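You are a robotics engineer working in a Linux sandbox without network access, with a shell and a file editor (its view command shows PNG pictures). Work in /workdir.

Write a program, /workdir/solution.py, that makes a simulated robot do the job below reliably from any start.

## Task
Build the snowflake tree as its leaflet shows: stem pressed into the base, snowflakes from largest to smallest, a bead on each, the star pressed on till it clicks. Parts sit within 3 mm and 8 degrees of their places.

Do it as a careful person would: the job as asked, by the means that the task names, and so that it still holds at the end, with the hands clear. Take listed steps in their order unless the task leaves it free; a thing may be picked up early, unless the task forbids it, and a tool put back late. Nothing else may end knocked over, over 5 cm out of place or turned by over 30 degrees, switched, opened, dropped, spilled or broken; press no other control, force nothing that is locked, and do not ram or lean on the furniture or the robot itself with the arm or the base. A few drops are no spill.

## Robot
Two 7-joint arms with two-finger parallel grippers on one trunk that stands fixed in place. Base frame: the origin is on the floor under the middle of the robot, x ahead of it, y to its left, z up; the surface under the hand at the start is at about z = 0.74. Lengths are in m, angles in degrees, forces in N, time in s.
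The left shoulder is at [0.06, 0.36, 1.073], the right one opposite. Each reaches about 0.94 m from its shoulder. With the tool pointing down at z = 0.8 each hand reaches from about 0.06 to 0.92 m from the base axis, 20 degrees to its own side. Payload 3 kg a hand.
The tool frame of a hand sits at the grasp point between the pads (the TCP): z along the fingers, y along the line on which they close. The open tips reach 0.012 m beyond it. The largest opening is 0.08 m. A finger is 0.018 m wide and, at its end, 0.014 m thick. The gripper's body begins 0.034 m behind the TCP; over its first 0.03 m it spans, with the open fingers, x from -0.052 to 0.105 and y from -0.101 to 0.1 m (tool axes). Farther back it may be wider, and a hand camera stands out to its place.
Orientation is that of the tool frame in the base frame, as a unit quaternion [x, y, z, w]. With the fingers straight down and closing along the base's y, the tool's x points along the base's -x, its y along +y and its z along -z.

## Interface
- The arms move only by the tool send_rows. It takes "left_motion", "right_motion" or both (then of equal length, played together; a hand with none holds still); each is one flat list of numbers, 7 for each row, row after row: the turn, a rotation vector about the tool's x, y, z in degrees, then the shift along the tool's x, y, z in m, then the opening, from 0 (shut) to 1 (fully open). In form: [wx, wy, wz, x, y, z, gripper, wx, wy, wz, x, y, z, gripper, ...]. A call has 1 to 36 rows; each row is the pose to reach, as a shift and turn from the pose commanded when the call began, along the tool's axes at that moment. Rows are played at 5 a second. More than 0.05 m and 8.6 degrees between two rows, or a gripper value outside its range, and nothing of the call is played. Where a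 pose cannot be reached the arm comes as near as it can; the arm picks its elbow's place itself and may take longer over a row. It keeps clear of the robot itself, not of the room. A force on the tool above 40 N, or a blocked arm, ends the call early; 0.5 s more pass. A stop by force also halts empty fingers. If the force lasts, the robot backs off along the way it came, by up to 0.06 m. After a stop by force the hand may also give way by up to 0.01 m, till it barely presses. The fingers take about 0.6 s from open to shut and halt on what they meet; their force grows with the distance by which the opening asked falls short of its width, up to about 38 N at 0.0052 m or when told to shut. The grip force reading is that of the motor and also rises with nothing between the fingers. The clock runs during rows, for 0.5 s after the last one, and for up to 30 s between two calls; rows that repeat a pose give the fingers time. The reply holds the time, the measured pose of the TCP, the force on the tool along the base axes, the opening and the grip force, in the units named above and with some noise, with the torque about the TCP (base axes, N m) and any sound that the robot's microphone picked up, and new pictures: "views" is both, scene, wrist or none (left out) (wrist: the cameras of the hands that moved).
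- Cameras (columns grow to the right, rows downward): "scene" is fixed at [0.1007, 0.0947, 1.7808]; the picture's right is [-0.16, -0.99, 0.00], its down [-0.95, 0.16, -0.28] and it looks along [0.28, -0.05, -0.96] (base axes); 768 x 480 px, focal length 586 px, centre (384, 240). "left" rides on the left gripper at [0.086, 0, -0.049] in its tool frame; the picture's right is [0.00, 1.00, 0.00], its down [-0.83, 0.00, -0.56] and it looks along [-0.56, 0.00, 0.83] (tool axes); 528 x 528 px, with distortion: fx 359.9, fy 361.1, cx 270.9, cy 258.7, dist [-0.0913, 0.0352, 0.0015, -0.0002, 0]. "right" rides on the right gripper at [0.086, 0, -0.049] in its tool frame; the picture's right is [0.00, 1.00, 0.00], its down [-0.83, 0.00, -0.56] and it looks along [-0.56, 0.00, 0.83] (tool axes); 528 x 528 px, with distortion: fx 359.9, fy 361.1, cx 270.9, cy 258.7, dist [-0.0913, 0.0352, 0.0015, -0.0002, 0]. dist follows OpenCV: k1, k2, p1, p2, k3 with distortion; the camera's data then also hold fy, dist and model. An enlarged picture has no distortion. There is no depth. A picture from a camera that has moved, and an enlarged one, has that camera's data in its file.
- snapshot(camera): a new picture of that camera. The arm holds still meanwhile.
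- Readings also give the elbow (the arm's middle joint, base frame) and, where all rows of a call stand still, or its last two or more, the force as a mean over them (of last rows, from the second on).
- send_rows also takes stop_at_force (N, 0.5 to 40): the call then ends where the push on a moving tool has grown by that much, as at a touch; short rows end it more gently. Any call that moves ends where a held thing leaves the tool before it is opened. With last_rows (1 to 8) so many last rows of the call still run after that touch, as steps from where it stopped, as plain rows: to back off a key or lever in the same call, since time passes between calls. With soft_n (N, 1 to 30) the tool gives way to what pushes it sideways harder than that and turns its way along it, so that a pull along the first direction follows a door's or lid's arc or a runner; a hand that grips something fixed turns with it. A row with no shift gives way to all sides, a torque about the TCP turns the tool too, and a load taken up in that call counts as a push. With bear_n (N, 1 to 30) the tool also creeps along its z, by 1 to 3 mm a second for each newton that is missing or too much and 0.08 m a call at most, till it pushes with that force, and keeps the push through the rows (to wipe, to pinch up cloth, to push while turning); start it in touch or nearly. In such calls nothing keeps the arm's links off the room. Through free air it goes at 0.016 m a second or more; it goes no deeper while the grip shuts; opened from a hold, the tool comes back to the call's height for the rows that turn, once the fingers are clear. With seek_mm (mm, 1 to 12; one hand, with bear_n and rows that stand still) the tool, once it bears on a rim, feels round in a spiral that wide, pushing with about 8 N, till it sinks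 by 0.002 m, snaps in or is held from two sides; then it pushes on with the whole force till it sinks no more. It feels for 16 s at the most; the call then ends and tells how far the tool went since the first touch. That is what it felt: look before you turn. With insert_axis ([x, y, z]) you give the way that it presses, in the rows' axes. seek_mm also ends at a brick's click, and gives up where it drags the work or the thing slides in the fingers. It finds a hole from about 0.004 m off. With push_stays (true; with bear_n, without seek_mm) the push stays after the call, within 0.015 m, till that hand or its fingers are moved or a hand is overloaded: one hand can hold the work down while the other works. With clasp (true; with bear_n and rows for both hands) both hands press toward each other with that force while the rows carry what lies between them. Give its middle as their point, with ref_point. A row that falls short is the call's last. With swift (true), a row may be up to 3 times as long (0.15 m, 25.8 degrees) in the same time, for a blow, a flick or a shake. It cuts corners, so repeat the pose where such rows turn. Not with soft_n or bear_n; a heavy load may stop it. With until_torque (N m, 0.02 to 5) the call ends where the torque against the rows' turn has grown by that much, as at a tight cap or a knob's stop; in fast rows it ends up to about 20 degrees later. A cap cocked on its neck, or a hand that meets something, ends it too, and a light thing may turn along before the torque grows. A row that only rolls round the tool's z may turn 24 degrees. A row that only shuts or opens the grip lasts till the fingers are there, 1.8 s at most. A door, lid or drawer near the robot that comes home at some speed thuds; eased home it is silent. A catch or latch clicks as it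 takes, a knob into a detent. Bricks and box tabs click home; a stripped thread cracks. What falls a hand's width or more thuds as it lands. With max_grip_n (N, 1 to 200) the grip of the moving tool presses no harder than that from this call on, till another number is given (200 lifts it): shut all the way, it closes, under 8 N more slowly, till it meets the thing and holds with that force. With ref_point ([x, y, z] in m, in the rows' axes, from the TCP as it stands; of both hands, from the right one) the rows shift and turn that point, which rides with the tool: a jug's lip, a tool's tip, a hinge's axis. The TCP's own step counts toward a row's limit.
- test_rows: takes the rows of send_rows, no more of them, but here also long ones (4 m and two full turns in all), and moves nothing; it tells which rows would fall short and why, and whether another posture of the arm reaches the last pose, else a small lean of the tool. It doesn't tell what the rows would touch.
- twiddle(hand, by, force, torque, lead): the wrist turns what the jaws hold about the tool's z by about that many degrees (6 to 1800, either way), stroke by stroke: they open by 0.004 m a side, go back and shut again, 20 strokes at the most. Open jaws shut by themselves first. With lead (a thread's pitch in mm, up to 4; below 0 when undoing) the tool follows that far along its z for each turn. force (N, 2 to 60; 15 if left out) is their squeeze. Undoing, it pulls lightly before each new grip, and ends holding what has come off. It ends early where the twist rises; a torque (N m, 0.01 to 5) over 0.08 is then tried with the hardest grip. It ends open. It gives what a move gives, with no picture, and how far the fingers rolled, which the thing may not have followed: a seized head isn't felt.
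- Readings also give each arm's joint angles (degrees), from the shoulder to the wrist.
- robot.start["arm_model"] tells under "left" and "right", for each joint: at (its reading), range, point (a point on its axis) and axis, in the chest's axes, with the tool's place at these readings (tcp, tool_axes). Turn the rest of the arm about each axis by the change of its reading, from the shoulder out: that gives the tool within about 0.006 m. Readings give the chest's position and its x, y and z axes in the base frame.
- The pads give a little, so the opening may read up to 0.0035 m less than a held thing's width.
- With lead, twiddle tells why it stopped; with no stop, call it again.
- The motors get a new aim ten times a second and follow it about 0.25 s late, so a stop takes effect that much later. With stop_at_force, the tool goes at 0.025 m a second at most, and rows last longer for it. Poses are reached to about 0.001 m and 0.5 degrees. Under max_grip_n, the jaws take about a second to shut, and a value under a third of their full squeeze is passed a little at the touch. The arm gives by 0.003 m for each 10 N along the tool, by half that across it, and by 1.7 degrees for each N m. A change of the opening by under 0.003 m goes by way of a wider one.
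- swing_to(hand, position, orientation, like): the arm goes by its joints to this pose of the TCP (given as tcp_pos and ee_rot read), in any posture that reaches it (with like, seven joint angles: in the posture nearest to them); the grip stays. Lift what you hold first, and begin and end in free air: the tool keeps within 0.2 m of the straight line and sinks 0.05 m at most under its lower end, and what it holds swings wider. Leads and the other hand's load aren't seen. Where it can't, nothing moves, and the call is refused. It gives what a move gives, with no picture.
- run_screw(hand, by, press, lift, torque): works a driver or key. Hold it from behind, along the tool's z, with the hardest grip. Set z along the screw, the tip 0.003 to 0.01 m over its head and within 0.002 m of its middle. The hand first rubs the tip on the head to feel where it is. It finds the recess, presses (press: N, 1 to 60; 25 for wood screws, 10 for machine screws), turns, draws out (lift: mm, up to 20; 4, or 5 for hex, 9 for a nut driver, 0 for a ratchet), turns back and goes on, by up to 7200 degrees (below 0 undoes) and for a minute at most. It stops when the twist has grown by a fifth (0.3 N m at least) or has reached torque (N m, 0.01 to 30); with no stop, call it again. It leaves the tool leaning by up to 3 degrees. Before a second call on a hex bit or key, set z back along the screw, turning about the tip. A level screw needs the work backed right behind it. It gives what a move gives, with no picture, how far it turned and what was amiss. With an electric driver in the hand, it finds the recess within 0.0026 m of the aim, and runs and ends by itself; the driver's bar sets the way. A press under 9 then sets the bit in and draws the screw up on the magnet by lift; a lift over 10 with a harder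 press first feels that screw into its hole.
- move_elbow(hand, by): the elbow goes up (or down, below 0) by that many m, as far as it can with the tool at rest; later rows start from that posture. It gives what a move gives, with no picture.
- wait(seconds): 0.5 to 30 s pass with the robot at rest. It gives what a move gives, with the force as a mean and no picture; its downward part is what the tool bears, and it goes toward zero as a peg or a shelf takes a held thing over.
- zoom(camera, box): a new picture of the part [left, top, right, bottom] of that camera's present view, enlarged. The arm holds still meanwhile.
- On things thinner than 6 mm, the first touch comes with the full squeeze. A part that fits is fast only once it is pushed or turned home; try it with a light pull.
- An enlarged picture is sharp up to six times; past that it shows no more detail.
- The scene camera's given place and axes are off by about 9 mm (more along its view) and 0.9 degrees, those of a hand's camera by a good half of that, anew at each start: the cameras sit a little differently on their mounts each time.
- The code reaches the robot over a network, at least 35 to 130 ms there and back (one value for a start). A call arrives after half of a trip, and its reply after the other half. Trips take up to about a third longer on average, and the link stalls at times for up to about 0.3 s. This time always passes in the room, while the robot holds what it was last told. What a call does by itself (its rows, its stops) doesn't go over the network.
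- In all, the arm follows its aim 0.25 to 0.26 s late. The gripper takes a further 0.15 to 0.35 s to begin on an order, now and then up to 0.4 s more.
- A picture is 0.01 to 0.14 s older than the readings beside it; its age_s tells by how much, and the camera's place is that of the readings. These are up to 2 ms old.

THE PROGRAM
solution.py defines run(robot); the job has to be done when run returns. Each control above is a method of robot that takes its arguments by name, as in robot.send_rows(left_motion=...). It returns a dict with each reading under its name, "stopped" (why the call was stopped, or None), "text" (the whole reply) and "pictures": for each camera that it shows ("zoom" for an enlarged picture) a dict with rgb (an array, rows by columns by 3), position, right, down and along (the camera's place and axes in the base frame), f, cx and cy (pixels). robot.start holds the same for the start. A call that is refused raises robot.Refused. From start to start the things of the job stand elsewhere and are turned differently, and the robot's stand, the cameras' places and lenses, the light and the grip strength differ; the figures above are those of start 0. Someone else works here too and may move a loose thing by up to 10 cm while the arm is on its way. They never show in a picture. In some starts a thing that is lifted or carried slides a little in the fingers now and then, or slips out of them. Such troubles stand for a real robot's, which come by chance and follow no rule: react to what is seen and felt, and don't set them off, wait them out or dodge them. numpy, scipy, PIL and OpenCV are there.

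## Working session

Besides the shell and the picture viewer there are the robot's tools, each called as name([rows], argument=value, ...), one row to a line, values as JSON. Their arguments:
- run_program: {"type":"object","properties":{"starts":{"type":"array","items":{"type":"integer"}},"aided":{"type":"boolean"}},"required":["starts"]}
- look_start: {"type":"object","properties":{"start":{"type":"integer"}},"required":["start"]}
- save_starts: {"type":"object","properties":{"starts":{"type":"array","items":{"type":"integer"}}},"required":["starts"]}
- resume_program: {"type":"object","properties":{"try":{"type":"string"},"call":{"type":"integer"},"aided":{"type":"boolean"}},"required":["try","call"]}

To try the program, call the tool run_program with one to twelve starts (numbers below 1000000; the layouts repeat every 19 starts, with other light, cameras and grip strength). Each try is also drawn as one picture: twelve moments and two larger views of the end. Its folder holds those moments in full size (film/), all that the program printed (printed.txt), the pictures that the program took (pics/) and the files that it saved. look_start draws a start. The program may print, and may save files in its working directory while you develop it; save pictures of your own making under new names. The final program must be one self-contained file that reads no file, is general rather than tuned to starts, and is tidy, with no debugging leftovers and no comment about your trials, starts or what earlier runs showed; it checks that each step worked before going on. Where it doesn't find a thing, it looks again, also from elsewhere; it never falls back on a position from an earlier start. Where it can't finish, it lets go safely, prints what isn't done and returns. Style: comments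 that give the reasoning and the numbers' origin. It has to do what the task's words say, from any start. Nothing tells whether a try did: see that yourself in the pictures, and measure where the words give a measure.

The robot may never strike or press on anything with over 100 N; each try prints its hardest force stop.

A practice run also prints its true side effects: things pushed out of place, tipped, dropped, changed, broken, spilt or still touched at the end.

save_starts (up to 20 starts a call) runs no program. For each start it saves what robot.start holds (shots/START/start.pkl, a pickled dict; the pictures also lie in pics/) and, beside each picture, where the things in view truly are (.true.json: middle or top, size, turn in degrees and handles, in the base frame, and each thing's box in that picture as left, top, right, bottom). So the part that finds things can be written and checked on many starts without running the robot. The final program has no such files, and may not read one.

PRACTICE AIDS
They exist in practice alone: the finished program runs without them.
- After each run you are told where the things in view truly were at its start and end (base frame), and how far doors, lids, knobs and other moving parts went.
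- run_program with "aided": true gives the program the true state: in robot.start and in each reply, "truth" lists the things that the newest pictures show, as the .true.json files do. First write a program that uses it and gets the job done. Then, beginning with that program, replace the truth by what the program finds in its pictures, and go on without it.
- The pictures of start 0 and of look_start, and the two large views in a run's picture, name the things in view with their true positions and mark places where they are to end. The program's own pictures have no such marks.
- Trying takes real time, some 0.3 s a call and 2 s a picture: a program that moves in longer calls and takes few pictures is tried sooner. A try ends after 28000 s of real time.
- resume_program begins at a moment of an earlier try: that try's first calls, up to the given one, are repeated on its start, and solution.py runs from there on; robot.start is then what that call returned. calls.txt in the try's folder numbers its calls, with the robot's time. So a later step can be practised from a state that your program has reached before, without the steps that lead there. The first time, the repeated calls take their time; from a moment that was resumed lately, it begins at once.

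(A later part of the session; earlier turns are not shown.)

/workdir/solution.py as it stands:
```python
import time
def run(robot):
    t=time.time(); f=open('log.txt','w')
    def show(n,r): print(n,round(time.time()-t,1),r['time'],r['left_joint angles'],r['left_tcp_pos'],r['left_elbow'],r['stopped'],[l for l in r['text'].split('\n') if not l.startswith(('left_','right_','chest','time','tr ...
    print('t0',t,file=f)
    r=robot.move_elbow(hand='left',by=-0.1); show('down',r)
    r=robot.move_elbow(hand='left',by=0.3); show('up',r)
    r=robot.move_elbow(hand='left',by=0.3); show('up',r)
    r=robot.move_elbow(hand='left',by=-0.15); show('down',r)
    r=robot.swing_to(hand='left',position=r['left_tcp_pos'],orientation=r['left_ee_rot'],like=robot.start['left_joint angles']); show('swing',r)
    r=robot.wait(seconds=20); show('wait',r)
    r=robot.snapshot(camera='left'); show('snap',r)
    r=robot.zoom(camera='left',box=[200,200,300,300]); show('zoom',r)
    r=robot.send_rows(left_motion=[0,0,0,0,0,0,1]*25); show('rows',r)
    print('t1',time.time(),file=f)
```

```bash
cd /workdir; ls dev; wc -l dev/*.py; cat dev/build.sh; cat dev/ed.py; cat dev/head.py dev/p1_pictures.py
```

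```text
build.sh
chroma.py
colors.py
debug.py
e1.py
e2.py
e3.py
e4.py
e5.py
e6.py
e7.py
e8.py
ed.py
head.py
lib0.py
lib1.py
mont.py
off.py
p1_pictures.py
p2_calib.py
p3_shapes.py
p4_world.py
p5_arm.py
p6_plan.py
p7_job.py
t1.py
t10.py
t11.py
t12.py
t13.py
t14.py
t2.py
t3.py
t4.py
t5.py
t6.py
t7.py
t8.py
t9.py
     8 dev/chroma.py
    29 dev/colors.py
    90 dev/debug.py
     8 dev/e1.py
    23 dev/e2.py
    16 dev/e3.py
    17 dev/e4.py
    12 dev/e5.py
    41 dev/e6.py
    30 dev/e7.py
    26 dev/e8.py
     9 dev/ed.py
    28 dev/head.py
    41 dev/lib0.py
    60 dev/lib1.py
    14 dev/mont.py
    41 dev/off.py
   186 dev/p1_pictures.py
    88 dev/p2_calib.py
   216 dev/p3_shapes.py
   207 dev/p4_world.py
   233 dev/p5_arm.py
    94 dev/p6_plan.py
   443 dev/p7_job.py
     9 dev/t1.py
    14 dev/t10.py
    28 dev/t11.py
     6 dev/t12.py
    18 dev/t13.py
    26 dev/t14.py
    12 dev/t2.py
    13 dev/t3.py
    11 dev/t4.py
    22 dev/t5.py
    17 dev/t6.py
    18 dev/t7.py
    12 dev/t8.py
    15 dev/t9.py
  2181 total
#!/bin/bash
cd /workdir
cat dev/head.py dev/p[1-9]_*.py > solution.py
[ "$1" = final ] || cat dev/debug.py >> solution.py
python -c "import ast;ast.parse(open('/workdir/solution.py').read())" && wc -l solution.py
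def edit(p, *pairs):
    p='/workdir/dev/'+p; s=open(p).read()
    for a,b in pairs:
        assert s.count(a)==1,(p,a,s.count(a))
        s=s.replace(a,b)
    open(p,'w').write(s)
def between(p, a, b, new):
    p='/workdir/dev/'+p; s=open(p).read(); i=s.index(a); j=s.index(b,i+1) if b else len(s)
    open(p,'w').write(s[:i]+new+s[j:])
"""Build the snowflake tree as its leaflet shows.

The hand cameras are calibrated on the mat's grid and every part is located by fitting its shape to the
pictures. Grips and paths are chosen against a height map of the table. Each part is looked at again just
before it is gripped, in the hand above the tree, and once it is seated; what fails a check is found
again and done over.

Lengths are in m, angles in degrees and forces in N unless a comment says otherwise.
"""
import functools
import itertools
import re

import cv2
import numpy as np
from scipy import ndimage
from scipy.spatial.transform import Rotation

# The workplace, as measured in calibrated pictures.
TABLE_GUESS = 0.74  # from the robot's description; the calibration finds the true height
MAT_SIZE = np.array([0.33, 0.72])
MAT_THICKNESS = 0.012
MAT_COLOUR = np.array([0.215, 0.165])  # ln(R/G) and ln(G/B) under white light
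GRID_PITCH = 0.0254
LEAFLET_HEIGHT = 0.265  # an A3 sheet that leans back by 30 degrees: the tallest thing on the table
CLUTTER_HEIGHT = 0.09  # other things beside the mat, of which the label printer is the tallest


# ------------------------------------------------------------------ poses and pictures
# A pose is a 4x4 matrix in the base frame.

UP = np.array([0.0, 0.0, 1.0])


def pose(turn=np.eye(3), place=(0, 0, 0)):
    result = np.eye(4)
    result[:3, :3], result[:3, 3] = turn, place
    return result


def turn_about(axis, degrees):
    return Rotation.from_euler(axis, degrees, degrees=True).as_matrix()


def turn_by(vector):
    return Rotation.from_rotvec(vector).as_matrix()


def turn_between(start, end):
    """The least turn that takes the unit vector `start` to `end`."""
    normal = np.cross(start, end)
    size = np.linalg.norm(normal)
    return turn_by(normal / max(size, 1e-9) * np.arctan2(size, start @ end))


def apply(transform, points):
    return np.asarray(points, float) @ transform[:3, :3].T + transform[:3, 3]


def shifted(transform, by):
    return pose(transform[:3, :3], transform[:3, 3] + by)


def unit(vector):
    return vector / np.maximum(np.linalg.norm(vector, axis=-1, keepdims=True), 1e-12)


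def angle_between(first, second):
    return np.degrees(np.arccos(np.clip(first @ second, -1, 1)))


def bearing(vector):
    return np.degrees(np.arctan2(vector[1], vector[0]))


def towards(degrees):
    return turn_about("z", degrees)[:, 0]


def wrapped(degrees, period=360):
    return (degrees + period / 2) % period - period / 2


def apart(first, second):
    """Distance of two points as seen from above."""
    return float(np.hypot(first[0] - second[0], first[1] - second[1]))


def difference(first, second):
    """Distance and angle between two poses."""
    cosine = (np.trace(first[:3, :3].T @ second[:3, :3]) - 1) / 2
    return np.linalg.norm(first[:3, 3] - second[:3, 3]), np.degrees(np.arccos(np.clip(cosine, -1, 1)))


def hand_turn(heading, lean=0.0):
    """Fingers down and the camera toward `heading`; `lean` swings the fingers toward the camera's side."""
    return turn_about("z", heading) @ turn_about("y", -lean) @ turn_about("x", 180)


def sample(image, pixels, how=cv2.INTER_LINEAR):
    """The image's values at an array of (column, row) places."""
    flat = np.asarray(pixels, np.float32).reshape(-1, 2)
    grid = np.resize(flat, (len(flat) // 1024 + 1, 1024, 2))  # remap takes no side longer than 32767
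    values = cv2.remap(image, grid, None, how, borderMode=cv2.BORDER_REPLICATE)
    return values.reshape(-1, *image.shape[2:])[:len(flat)].reshape(np.shape(pixels)[:-1] + image.shape[2:])


def ramp(values, zero, one):
    return np.clip((values - zero) / (one - zero), 0, 1).astype(np.float32)


def disc(radius):
    return cv2.getStructuringElement(cv2.MORPH_ELLIPSE, (2 * radius + 1, 2 * radius + 1))


def largest_patch(mask):
    labels, count = ndimage.label(mask)
    return labels == 1 + np.argmax(np.bincount(labels.ravel())[1:]) if count else mask


class Lens:
    """What is learnt about one camera during the run: its true seat on its mount, and its colour cast."""

    def __init__(self):
        self.seat = np.eye(4)
        self.doubt = 0.007  # how far off a thing near the camera may seem
        self.cast = np.zeros(2)


class View:
    """A picture without distortion, in colour ratios that shade and exposure leave alone.

    warm = ln(R/G) and yellow = ln(G/B) are 0 on white. The mat reads MAT_COLOUR, the table about
    (0.14, 0.24) and the stem (0.22, 0.38); beads are over 0.5 in warm, green is under -0.15 and gold
    is over 0.5 in yellow.
    """

    def __init__(self, picture, lens):
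        self.lens = lens
        axes = Rotation.from_matrix(np.column_stack([picture["right"], picture["down"], picture["along"]]))
        self.given = pose(axes.as_matrix(), picture["position"])
        self.focal = np.array([picture["f"], picture.get("fy", picture["f"])], float)
        self.centre = np.array([picture["cx"], picture["cy"]], float) - 0.5
        rgb = np.asarray(picture["rgb"], np.float32)
        if "dist" in picture:
            matrix = np.array([[self.focal[0], 0, self.centre[0]], [0, self.focal[1], self.centre[1]], [0, 0, 1]])
            rgb = cv2.undistort(rgb, matrix, np.asarray(picture["dist"], float))
        self.size = np.array(rgb.shape[1::-1])
        self.light = np.log(rgb.mean(axis=2) + 4)
        self.logs = np.log(cv2.GaussianBlur(rgb, (0, 0), 0.7) + 4)  # the 4 keeps the grain of dark pixels down
        self.ratios = self.logs[..., :2] - self.logs[..., 1:]
        self.hidden = np.zeros(self.light.shape, np.uint8)  # where a hand is in the way
        self.scores = {}

    @property
    def frame(self):
        return self.given @ self.lens.seat

    @property
    def eye(self):
        return self.frame[:3, 3]

    def project(self, points):
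        frame = self.frame
        local = (points - frame[:3, 3]) @ frame[:3, :3]
        return local[..., :2] / np.maximum(local[..., 2:], 0.005) * self.focal + self.centre

    def rays(self, pixels):
        flat = (np.asarray(pixels, float) - self.centre) / self.focal
        return np.concatenate([flat, np.ones(flat.shape[:-1] + (1,))], axis=-1) @ self.frame[:3, :3].T

    def at_height(self, pixels, height):
        """Where the rays through these pixels meet the level plane at that height."""
        rays = self.rays(pixels)
        return self.eye + rays * ((height - self.eye[2]) / np.minimum(rays[..., 2:], -1e-3))

    def pixels_per_metre(self, point):
        return self.focal[0] / max((np.asarray(point) - self.eye) @ self.frame[:3, 2], 0.005)

    def shows(self, pixels, border=2):
        """Which of these pixels lie in the picture and not behind a hand."""
        inside = np.all((pixels >= border) & (pixels <= self.size - 1 - border), axis=-1)
        return inside & (sample(self.hidden, pixels, cv2.INTER_NEAREST) == 0)

    def learn_cast(self):
        """Take the camera's colour cast from the mat: the commonest colour that is near enough to the mat's."""
        off = cv2.GaussianBlur(self.ratios, (0, 0), 2)[self.hidden == 0] - MAT_COLOUR
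        off = off[(abs(off).max(axis=1) < 0.15) & (self.light[self.hidden == 0] < np.median(self.light))]
        counts, warm, yellow = np.histogram2d(*off.T, bins=60, range=[(-0.15, 0.15)] * 2)
        row, column = np.unravel_index(np.argmax(ndimage.gaussian_filter(counts, 1)), counts.shape)
        self.lens.cast = np.array([warm[row:row + 2].mean(), yellow[column:column + 2].mean()])
        self.scores.clear()

    def score(self, colour):
        """How well each pixel matches that colour, from 0 to 1; 0.5 lies about midway to what surrounds it."""
        if colour not in self.scores:
            ratios = cv2.GaussianBlur(self.ratios, (0, 0), 1.5) if colour in ("mat", "table") else self.ratios
            warm, yellow = np.moveaxis(ratios - self.lens.cast, -1, 0)
            self.scores[colour] = COLOURS[colour](warm, yellow)
        return self.scores[colour]


COLOURS = {
    "mat": lambda warm, yellow: ramp(np.hypot(warm - MAT_COLOUR[0], yellow - MAT_COLOUR[1]), 0.09, 0.02),
    "table": lambda warm, yellow: ramp(np.hypot(warm - 0.14, yellow - 0.25), 0.10, 0.04),
    "white": lambda warm, yellow: ramp(np.hypot(warm, yellow), 0.20, 0.04),
    "tinted": lambda warm, yellow: ramp(np.hypot(warm, yellow), 0.04, 0.30),
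    "green": lambda warm, yellow: ramp(warm, 0.10, -0.14),
    "red": lambda warm, yellow: ramp(warm - yellow, 0.10, 0.45),
    "wood": lambda warm, yellow: ramp(yellow, 0.23, 0.36),
    "gold": lambda warm, yellow: ramp(yellow - warm, 0.10, 0.32),
}
```

```bash
cd /workdir; cat dev/p2_calib.py dev/p3_shapes.py
```

```text
# ------------------------------------------------------------------ camera calibration
# A hand camera sits about 5 mm and half a degree off its given place, more along its view, and the holes
# allow under 3 mm. The mat's inch grid serves as the calibration target.

def improve(misses, values, weights, expected, doubt):
    """One Gauss-Newton step on the weighted misses, with a normal prior (expected, doubt) on the values."""
    now = misses(values)
    slopes = np.column_stack([(misses(values + nudge) - now) / 1e-5 for nudge in np.eye(len(values)) * 1e-5])
    stiffness = slopes.T @ (slopes * weights[:, None]) + np.diag(doubt ** -2.0)
    return values - np.linalg.solve(stiffness, slopes.T @ (weights * now) + (values - expected) / doubt ** 2)


def grid_marks(view, most=900):
    """Pixels on the mat's thin bright grid lines, and the direction of the line at each."""
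    def slope(rows, columns):
        return ndimage.gaussian_filter(view.light, 1.1, order=(rows, columns))

    xx, xy, yy = slope(0, 2), slope(1, 1), slope(2, 0)
    spread = np.hypot((xx - yy) / 2, xy)
    sharp, blunt = (xx + yy) / 2 - spread, (xx + yy) / 2 + spread
    line = np.arctan2(xy, (xx - yy) / 2) / 2
    across = np.stack([-np.sin(line), np.cos(line)], axis=-1)
    offset = -(slope(0, 1) * across[..., 0] + slope(1, 0) * across[..., 1]) / np.minimum(sharp, -1e-6)
    on_mat = cv2.erode(largest_patch(view.score("mat") > 0.5).astype(np.uint8), disc(5)) > 0
    rows, columns = np.nonzero(on_mat & (abs(offset) < 0.6) & (sharp < -0.004) & (abs(blunt) < -0.4 * sharp))
    # Of the stronger half, which is clear of the grain, take marks evenly from the whole picture.
    strong = np.nonzero(sharp[rows, columns] <= np.median(sharp[rows, columns]))[0] if len(rows) else rows
    chosen = strong[::len(strong) // most + 1]
    rows, columns = rows[chosen], columns[chosen]
    across = across[rows, columns]
    pixels = np.column_stack([columns, rows]) + across * offset[rows, columns, None]
    return pixels, across[:, ::-1] * [1, -1]


def calibrate(views):
    """Set the seat of the views' camera. Returns the mat's height and turn, and the share of marks that fit.

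    The values are the seat's turn and shift, and the mat's height, turn and grid phase. Views are added
    one by one, so that each starts within half a square of where the earlier ones put the lines.
    """
    lens = views[0].lens
    batch = []

    def places(values):
        """For each view and family of lines, how far across the grid its marks lie."""
        lens.seat = pose(turn_by(values[:3]), values[3:6])
        return [((view.at_height(pixels, values[6]) - middle) @ turn_by(UP * values[7]))[:, axis] - values[8 + axis]
                for view, pixels, axis in batch]

    def wave(place):
        return np.exp(2j * np.pi * place / GRID_PITCH).mean()

    def phase(place):
        return np.angle(wave(place)) / (2 * np.pi) * GRID_PITCH

    expected = np.array([0, 0, 0, 0, 0, 0, TABLE_GUESS + MAT_THICKNESS, 0, 0, 0])
    doubt = np.array([0.006, 0.006, 0.006, 0.004, 0.004, 0.012, 0.005, 10, 10, 10])
    values = expected.copy()
    lens.seat = np.eye(4)
    for view in views:
        pixels, along = grid_marks(view)
        points = view.at_height(pixels, values[6])
        steps = view.at_height(pixels + along, values[6]) - points
        directions = np.arctan2(steps[:, 1], steps[:, 0])
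        turn = values[7] if batch else np.angle(np.exp(4j * directions).sum()) / 4
        families = [pixels[abs(np.cos(directions - turn)) < 0.23], pixels[abs(np.sin(directions - turn)) < 0.23]]
        if min(map(len, families)) < 50:
            continue
        batch += [(view, families[0], 0), (view, families[1], 1)]
        if len(batch) == 2:
            # The seat's error along the view scales the grid by up to a tenth: search it, with the mat's turn.
            middle = points.mean(axis=0)
            trials = [expected + [0, 0, 0, 0, 0, back, 0, turn + more, 0, 0]
                      for back in np.arange(-0.04, 0.041, 0.004) for more in np.arange(-0.03, 0.031, 0.01)]
            values = max(trials, key=lambda trial: sum(abs(wave(place)) for place in places(trial)))
            values[8:] = [phase(place) for place in places(values)]
        for reach in (0.004, 0.003, 0.002, 0.001, 0.0007, 0.0007):
            now = places(values)
            strays = np.concatenate([wrapped(place - phase(place), GRID_PITCH) for place in now])
            lines = np.concatenate([np.round((place - phase(place)) / GRID_PITCH) * GRID_PITCH for place in now])
            weights = 0.002 ** -2 / (1 + (strays / reach) ** 2) ** 2
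            values = improve(lambda trial: np.concatenate(places(trial)) - lines, values, weights, expected, doubt)
    if len(batch) < 8:
        return expected[6], 0.0, 0.0
    share = min(np.mean(abs(wrapped(place, GRID_PITCH)) < 0.0008) for place in places(values))
    return values[6], np.degrees(values[7]), share


# ------------------------------------------------------------------ the parts' shapes, and fitting them to pictures
# Sizes were measured in enlarged pictures of the kit. A part's z axis is the one that ends along the stem.

def ring(radius, height, sides=24):
    angles = np.arange(sides) * 2 * np.pi / sides
    return np.column_stack([radius * np.cos(angles), radius * np.sin(angles), np.full(sides, height)])


def lathed(*profile):
    """Corners of the convex round body with these (radius, height) pairs, given in mm."""
    return np.vstack([ring(radius / 1000, height / 1000) for radius, height in profile])


def plate(corners, thickness):
    return np.array([[x, y, z] for x, y in corners for z in (-thickness / 2, thickness / 2)])


def box(*spans):
    """Corners of the box with these spans along x, y and z, given in mm."""
    return np.array(list(itertools.product(*spans))) / 1000


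class Shape:
    """A part as a union of convex pieces.

    step: it looks the same after a turn of so many degrees about z (0: round); flips: also upside down.
    hole: the radius and height of a dark opening in its top.
    """

    def __init__(self, kind, colour, pieces, step=0, flips=False, hole=None):
        self.kind, self.colour, self.pieces, self.step, self.flips, self.hole = kind, colour, pieces, step, flips, hole
        self.corners = np.vstack(pieces)
        self.radius = np.linalg.norm(self.corners[:, :2], axis=1).max()
        self.bottom, self.top = self.corners[:, 2].min(), self.corners[:, 2].max()

    def upright(self, place):
        """The same placing, with z turned upward if the shape cannot tell."""
        return place @ pose(turn_about("x", 180)) if self.flips and place[2, 2] < 0 else place


def flake_shape(colour, radius):
    """Six arms, each a bar with a diamond at its end and two branches, on a hub. One tip lies along x."""
    bar = max(0.085, 0.003 / radius)
    arm = [[(0, bar), (0.8, bar), (0.8, -bar), (0, -bar)],
           [(1, 0), (0.82, 0.145), (0.66, 0), (0.82, -0.145)],
           [(0.37, 0), (0.495, 0.24), (0.655, 0.295), (0.64, 0.14), (0.56, 0)],
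           [(0.37, 0), (0.495, -0.24), (0.655, -0.295), (0.64, -0.14), (0.56, 0)]]
    pieces = [plate(np.array(corners) * radius, 0.004) @ turn_about("z", angle).T
              for corners in arm for angle in range(0, 360, 60)]
    return Shape("flake", colour, pieces + [lathed((12.2, -2), (12.2, 2))], step=60, flips=True)


def star_shape():
    """Five points in the x-z plane, on a socket that opens downward. The origin is the star's middle."""
    kite = np.array([(0, 0), (-0.0073, 0.010), (0, 0.026), (0.0073, 0.010)])
    upward = plate(kite, 0.0105) @ turn_about("x", 90).T
    return Shape("star", "gold", [upward @ turn_about("y", angle).T for angle in range(0, 360, 72)]
                 + [lathed((6.5, -36), (6.5, -10))], step=180)


def bare_stem(lowest):
    """The stem from that height up."""
    return Shape("stem", "wood", [lathed((3.5, 1000 * lowest), (3.5, 165), (1.3, 170))])


FLAKES = [flake_shape(("green", "white")[level % 2], 0.057 - 0.005 * level) for level in range(7)]
# A bead is a ball of 21 mm, cut flat to 15 mm.
BEAD = Shape("bead", "red", [lathed(*((np.sqrt(10.5 ** 2 - z ** 2), z) for z in np.linspace(-7.5, 7.5, 7)))],
             flips=True, hole=(0.00475, 0.0075))
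BASE = Shape("base", "white", [lathed((50, -22), (50, -3), (47, 0))], hole=(0.004, 0.0))
# The stem's origin is the shoulder under its collar; the pin below it goes into the base.
STEM = Shape("stem", "wood", bare_stem(-0.015).pieces + [lathed((12, 0), (11, 24))])
# The collar is as brown as the mat, but stands out while it is held over the white base.
STEM_OVER_BASE = [(bare_stem(0.024), np.eye(4)), (Shape("stem", "tinted", STEM.pieces[1:]), np.eye(4))]
STAR = star_shape()
GOOD_FIT = 0.45  # share of the outline that has to lie on edges; a part in plain view gives 0.6 to 0.95


def cover(mask, pieces, place, view):
    """Fill in the mask where convex pieces show in the view. Returns each one's outline, as corners and as pixels."""
    hulls = []
    for piece in pieces:
        pixels = np.clip(view.project(apply(place, piece)), -1e5, 1e5)
        order = cv2.convexHull(pixels.astype(np.float32), returnPoints=False).ravel()
        cv2.fillConvexPoly(mask, np.round(pixels[order] * 16).astype(np.int32), 1, shift=4)
        hulls.append((piece[order], pixels[order]))
    return hulls


def outline(shape, place, view):
    """Points (in the part's frame) along the shape's outline in the view, with outward normals in the picture."""
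    mask = np.zeros_like(view.hidden)
    hulls = cover(mask, shape.pieces, place, view)
    starts, pixels = (np.vstack([hull[i] for hull in hulls]) for i in (0, 1))
    spans, runs = (np.vstack([np.roll(hull[i], -1, axis=0) - hull[i] for hull in hulls]) for i in (0, 1))
    lengths = np.minimum(np.linalg.norm(runs, axis=1), 2000)
    stations = np.linspace(0, lengths.sum(), int(np.clip(lengths.sum() / 2, 40, 900)), endpoint=False)
    edge = np.minimum(np.searchsorted(np.cumsum(lengths), stations, "right"), len(lengths) - 1)
    points = starts[edge] + spans[edge] * (1 - (np.cumsum(lengths)[edge] - stations) / (lengths[edge] + 1e-9))[:, None]
    normals = unit(runs[edge])[:, ::-1] * [1, -1]
    outside = sample(mask, view.project(apply(place, points)) + 2 * normals, cv2.INTER_NEAREST) == 0
    return points[outside], normals[outside]


def rim(radius, height, place, view):
    """The same for a circle round the part's axis."""
    points = ring(radius, height, int(np.clip(3 * radius * view.pixels_per_metre(place[:3, 3]), 28, 300)))
    pixels = view.project(apply(place, points))
    normals = unit(np.roll(pixels, -1, axis=0) - np.roll(pixels, 1, axis=0))[:, ::-1] * [1, -1]
    return points, normals * np.sign(np.sum(normals * (pixels - pixels.mean(axis=0))))


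def contours(shape, place, view):
    """The lines that the shape should show: their points and normals, and the image that has an edge there."""
    points, normals = outline(shape, place, view)
    if shape.hole is None:
        return [(points, normals, view.score(shape.colour))]
    facing = unit(view.eye - place[:3, 3]) @ place[:3, 2]
    radius, height = shape.hole[0], shape.hole[1] * np.sign(facing)
    if shape is BEAD and view.pixels_per_metre(place[:3, 3]) > 4000:
        # From near by, a bead's glossy end mirrors things of any colour; but both its rims are plain to see.
        ball = abs(points[:, 2] - height) > 0.001
        return [(points[ball], normals[ball], view.score(shape.colour)),
                (*rim(radius, height, place, view), view.logs), (*rim(0.00735, height, place, view), view.logs)]
    # A hole is darker than its rim. Seen edge-on it is no guide, and counts as not found.
    return [(points, normals, view.score(shape.colour)),
            (*rim(radius, height, place, view), -view.light * (abs(facing) > 0.25))]


def nearest_edges(image, pixels, normals, reach):
    """How far along each normal the image falls off, within `reach` pixels, and whether it does at all.

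    In an image of several channels, any change counts as a fall.
    """
    step = max(reach / 12, 0.4)
    span = max(2, round(3 / step))  # an edge is about three pixels wide
    stations = (np.arange(25 + span) - 12 - span / 2) * step
    profiles = sample(image, pixels[:, None] + normals[:, None] * stations[:, None])
    falls, steps = profiles[:, :-span] - profiles[:, span:], -np.diff(profiles, axis=1)
    if image.ndim == 3:
        falls, steps = np.tanh(2 * np.linalg.norm(falls, axis=-1)), np.linalg.norm(steps, axis=-1)
    best = np.argmax(falls * (1 - 0.5 * np.linspace(-1, 1, 25) ** 2), axis=1)
    window = best[:, None] + np.arange(span)
    steps = np.maximum(np.take_along_axis(steps, window, axis=1), 1e-6)
    return (steps * (stations[window] + step / 2)).sum(axis=1) / steps.sum(axis=1), falls[range(len(best)), best] > 0.3


def fit_group(group, guess, views, doubt, pivot=None, reach=0.005):
    """Move a rigid group of shapes, each with its seat in the group, till their outlines lie on the pictures' edges.

    doubt: how far it may be from the guess, in degrees about and in mm along the axes of `pivot` (by
    default the base axes at the group's origin). Returns the placing and the share of the outline in view
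    that lies on an edge.
    """
    pivot = pose(place=guess[:3, 3]) if pivot is None else pivot
    relative = np.linalg.inv(pivot) @ guess
    doubt = np.concatenate([np.radians(doubt[:3]), np.array(doubt[3:]) / 1000, [0.7]])
    values = np.zeros(7)  # the last is how many pixels blur and colour thresholds swell an outline

    def placed(trial):
        return pivot @ pose(turn_by(trial[:3]), trial[3:6]) @ relative

    def misses(trial):
        place = placed(trial)
        return np.concatenate([np.sum((view.project(apply(place, points)) - edges) * normals, axis=1) + swell * trial[6]
                               for view, points, normals, edges, swell in matches])

    for window in np.geomspace(reach, 0.001, 7 + (group[0][0] is BEAD)):
        matches, weights, hits, whole = [], [], [], 0
        for view, (shape, seat) in itertools.product(views, group):
            place = placed(values) @ seat
            scale = view.pixels_per_metre(apply(place, shape.corners.mean(axis=0)))
            for (points, normals, image), swell in zip(contours(shape, place, view), (1, 0, 0)):
                pixels = view.project(apply(place, points))
                shown = view.shows(pixels)
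                whole += len(shown)
                # A bead's two rims, 2.6 mm apart, would be mixed up till its outline has placed it.
                if shown.sum() < 8 or (image.ndim == 3 and window > 0.002):
                    continue
                offsets, found = nearest_edges(image, pixels[shown], normals[shown], window * scale)
                matches.append((view, apply(seat, points[shown]), normals[shown],
                                pixels[shown] + normals[shown] * offsets[:, None], swell))
                strays = offsets - swell * values[6]
                # Errors along an outline go together, so a whole outline counts as 25 measurements.
                weight = 25 / len(shown) / max(1.0, 0.0003 * scale) ** 2
                weights.append(found * weight / (1 + (strays / max(1.2, 0.6 * window * scale)) ** 2) ** 2)
                hits.append(found & (abs(strays) < max(1.2, (0.0003 if shape is BEAD else 0.0007) * scale)))
        if sum(map(len, hits)) < max(1, 0.05 * whole):
            return guess, 0.0
        values = improve(misses, values, np.concatenate(weights), np.zeros(7), doubt)
    return placed(values), float(np.concatenate(hits).mean())


def fit(shape, guess, views, doubt, pivot=None, reach=0.005):
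    return fit_group([(shape, np.eye(4))], guess, views, doubt, pivot, reach)


def fit_turned(group, guess, views, doubt, turns, pivot=None, reach=0.005):
    """The best fit from the guess and from these turns of it (degrees about the pivot's axes), likeliest first."""
    pivot = pose(place=guess[:3, 3]) if pivot is None else pivot
    best = guess, 0.0
    for turn in [(0, 0, 0), *turns]:
        start = pivot @ pose(turn_by(np.radians(turn))) @ np.linalg.inv(pivot) @ guess
        place, quality = fit_group(group, start, views, doubt, pivot, reach)
        if quality > best[1] + 0.04:
            best = place, quality
        if best[1] > 0.78:
            break
    return best


def tilts(*angles):
    """Turns by these angles about six level axes."""
    return [towards(way) * angle for angle in angles for way in range(0, 360, 60)]
```

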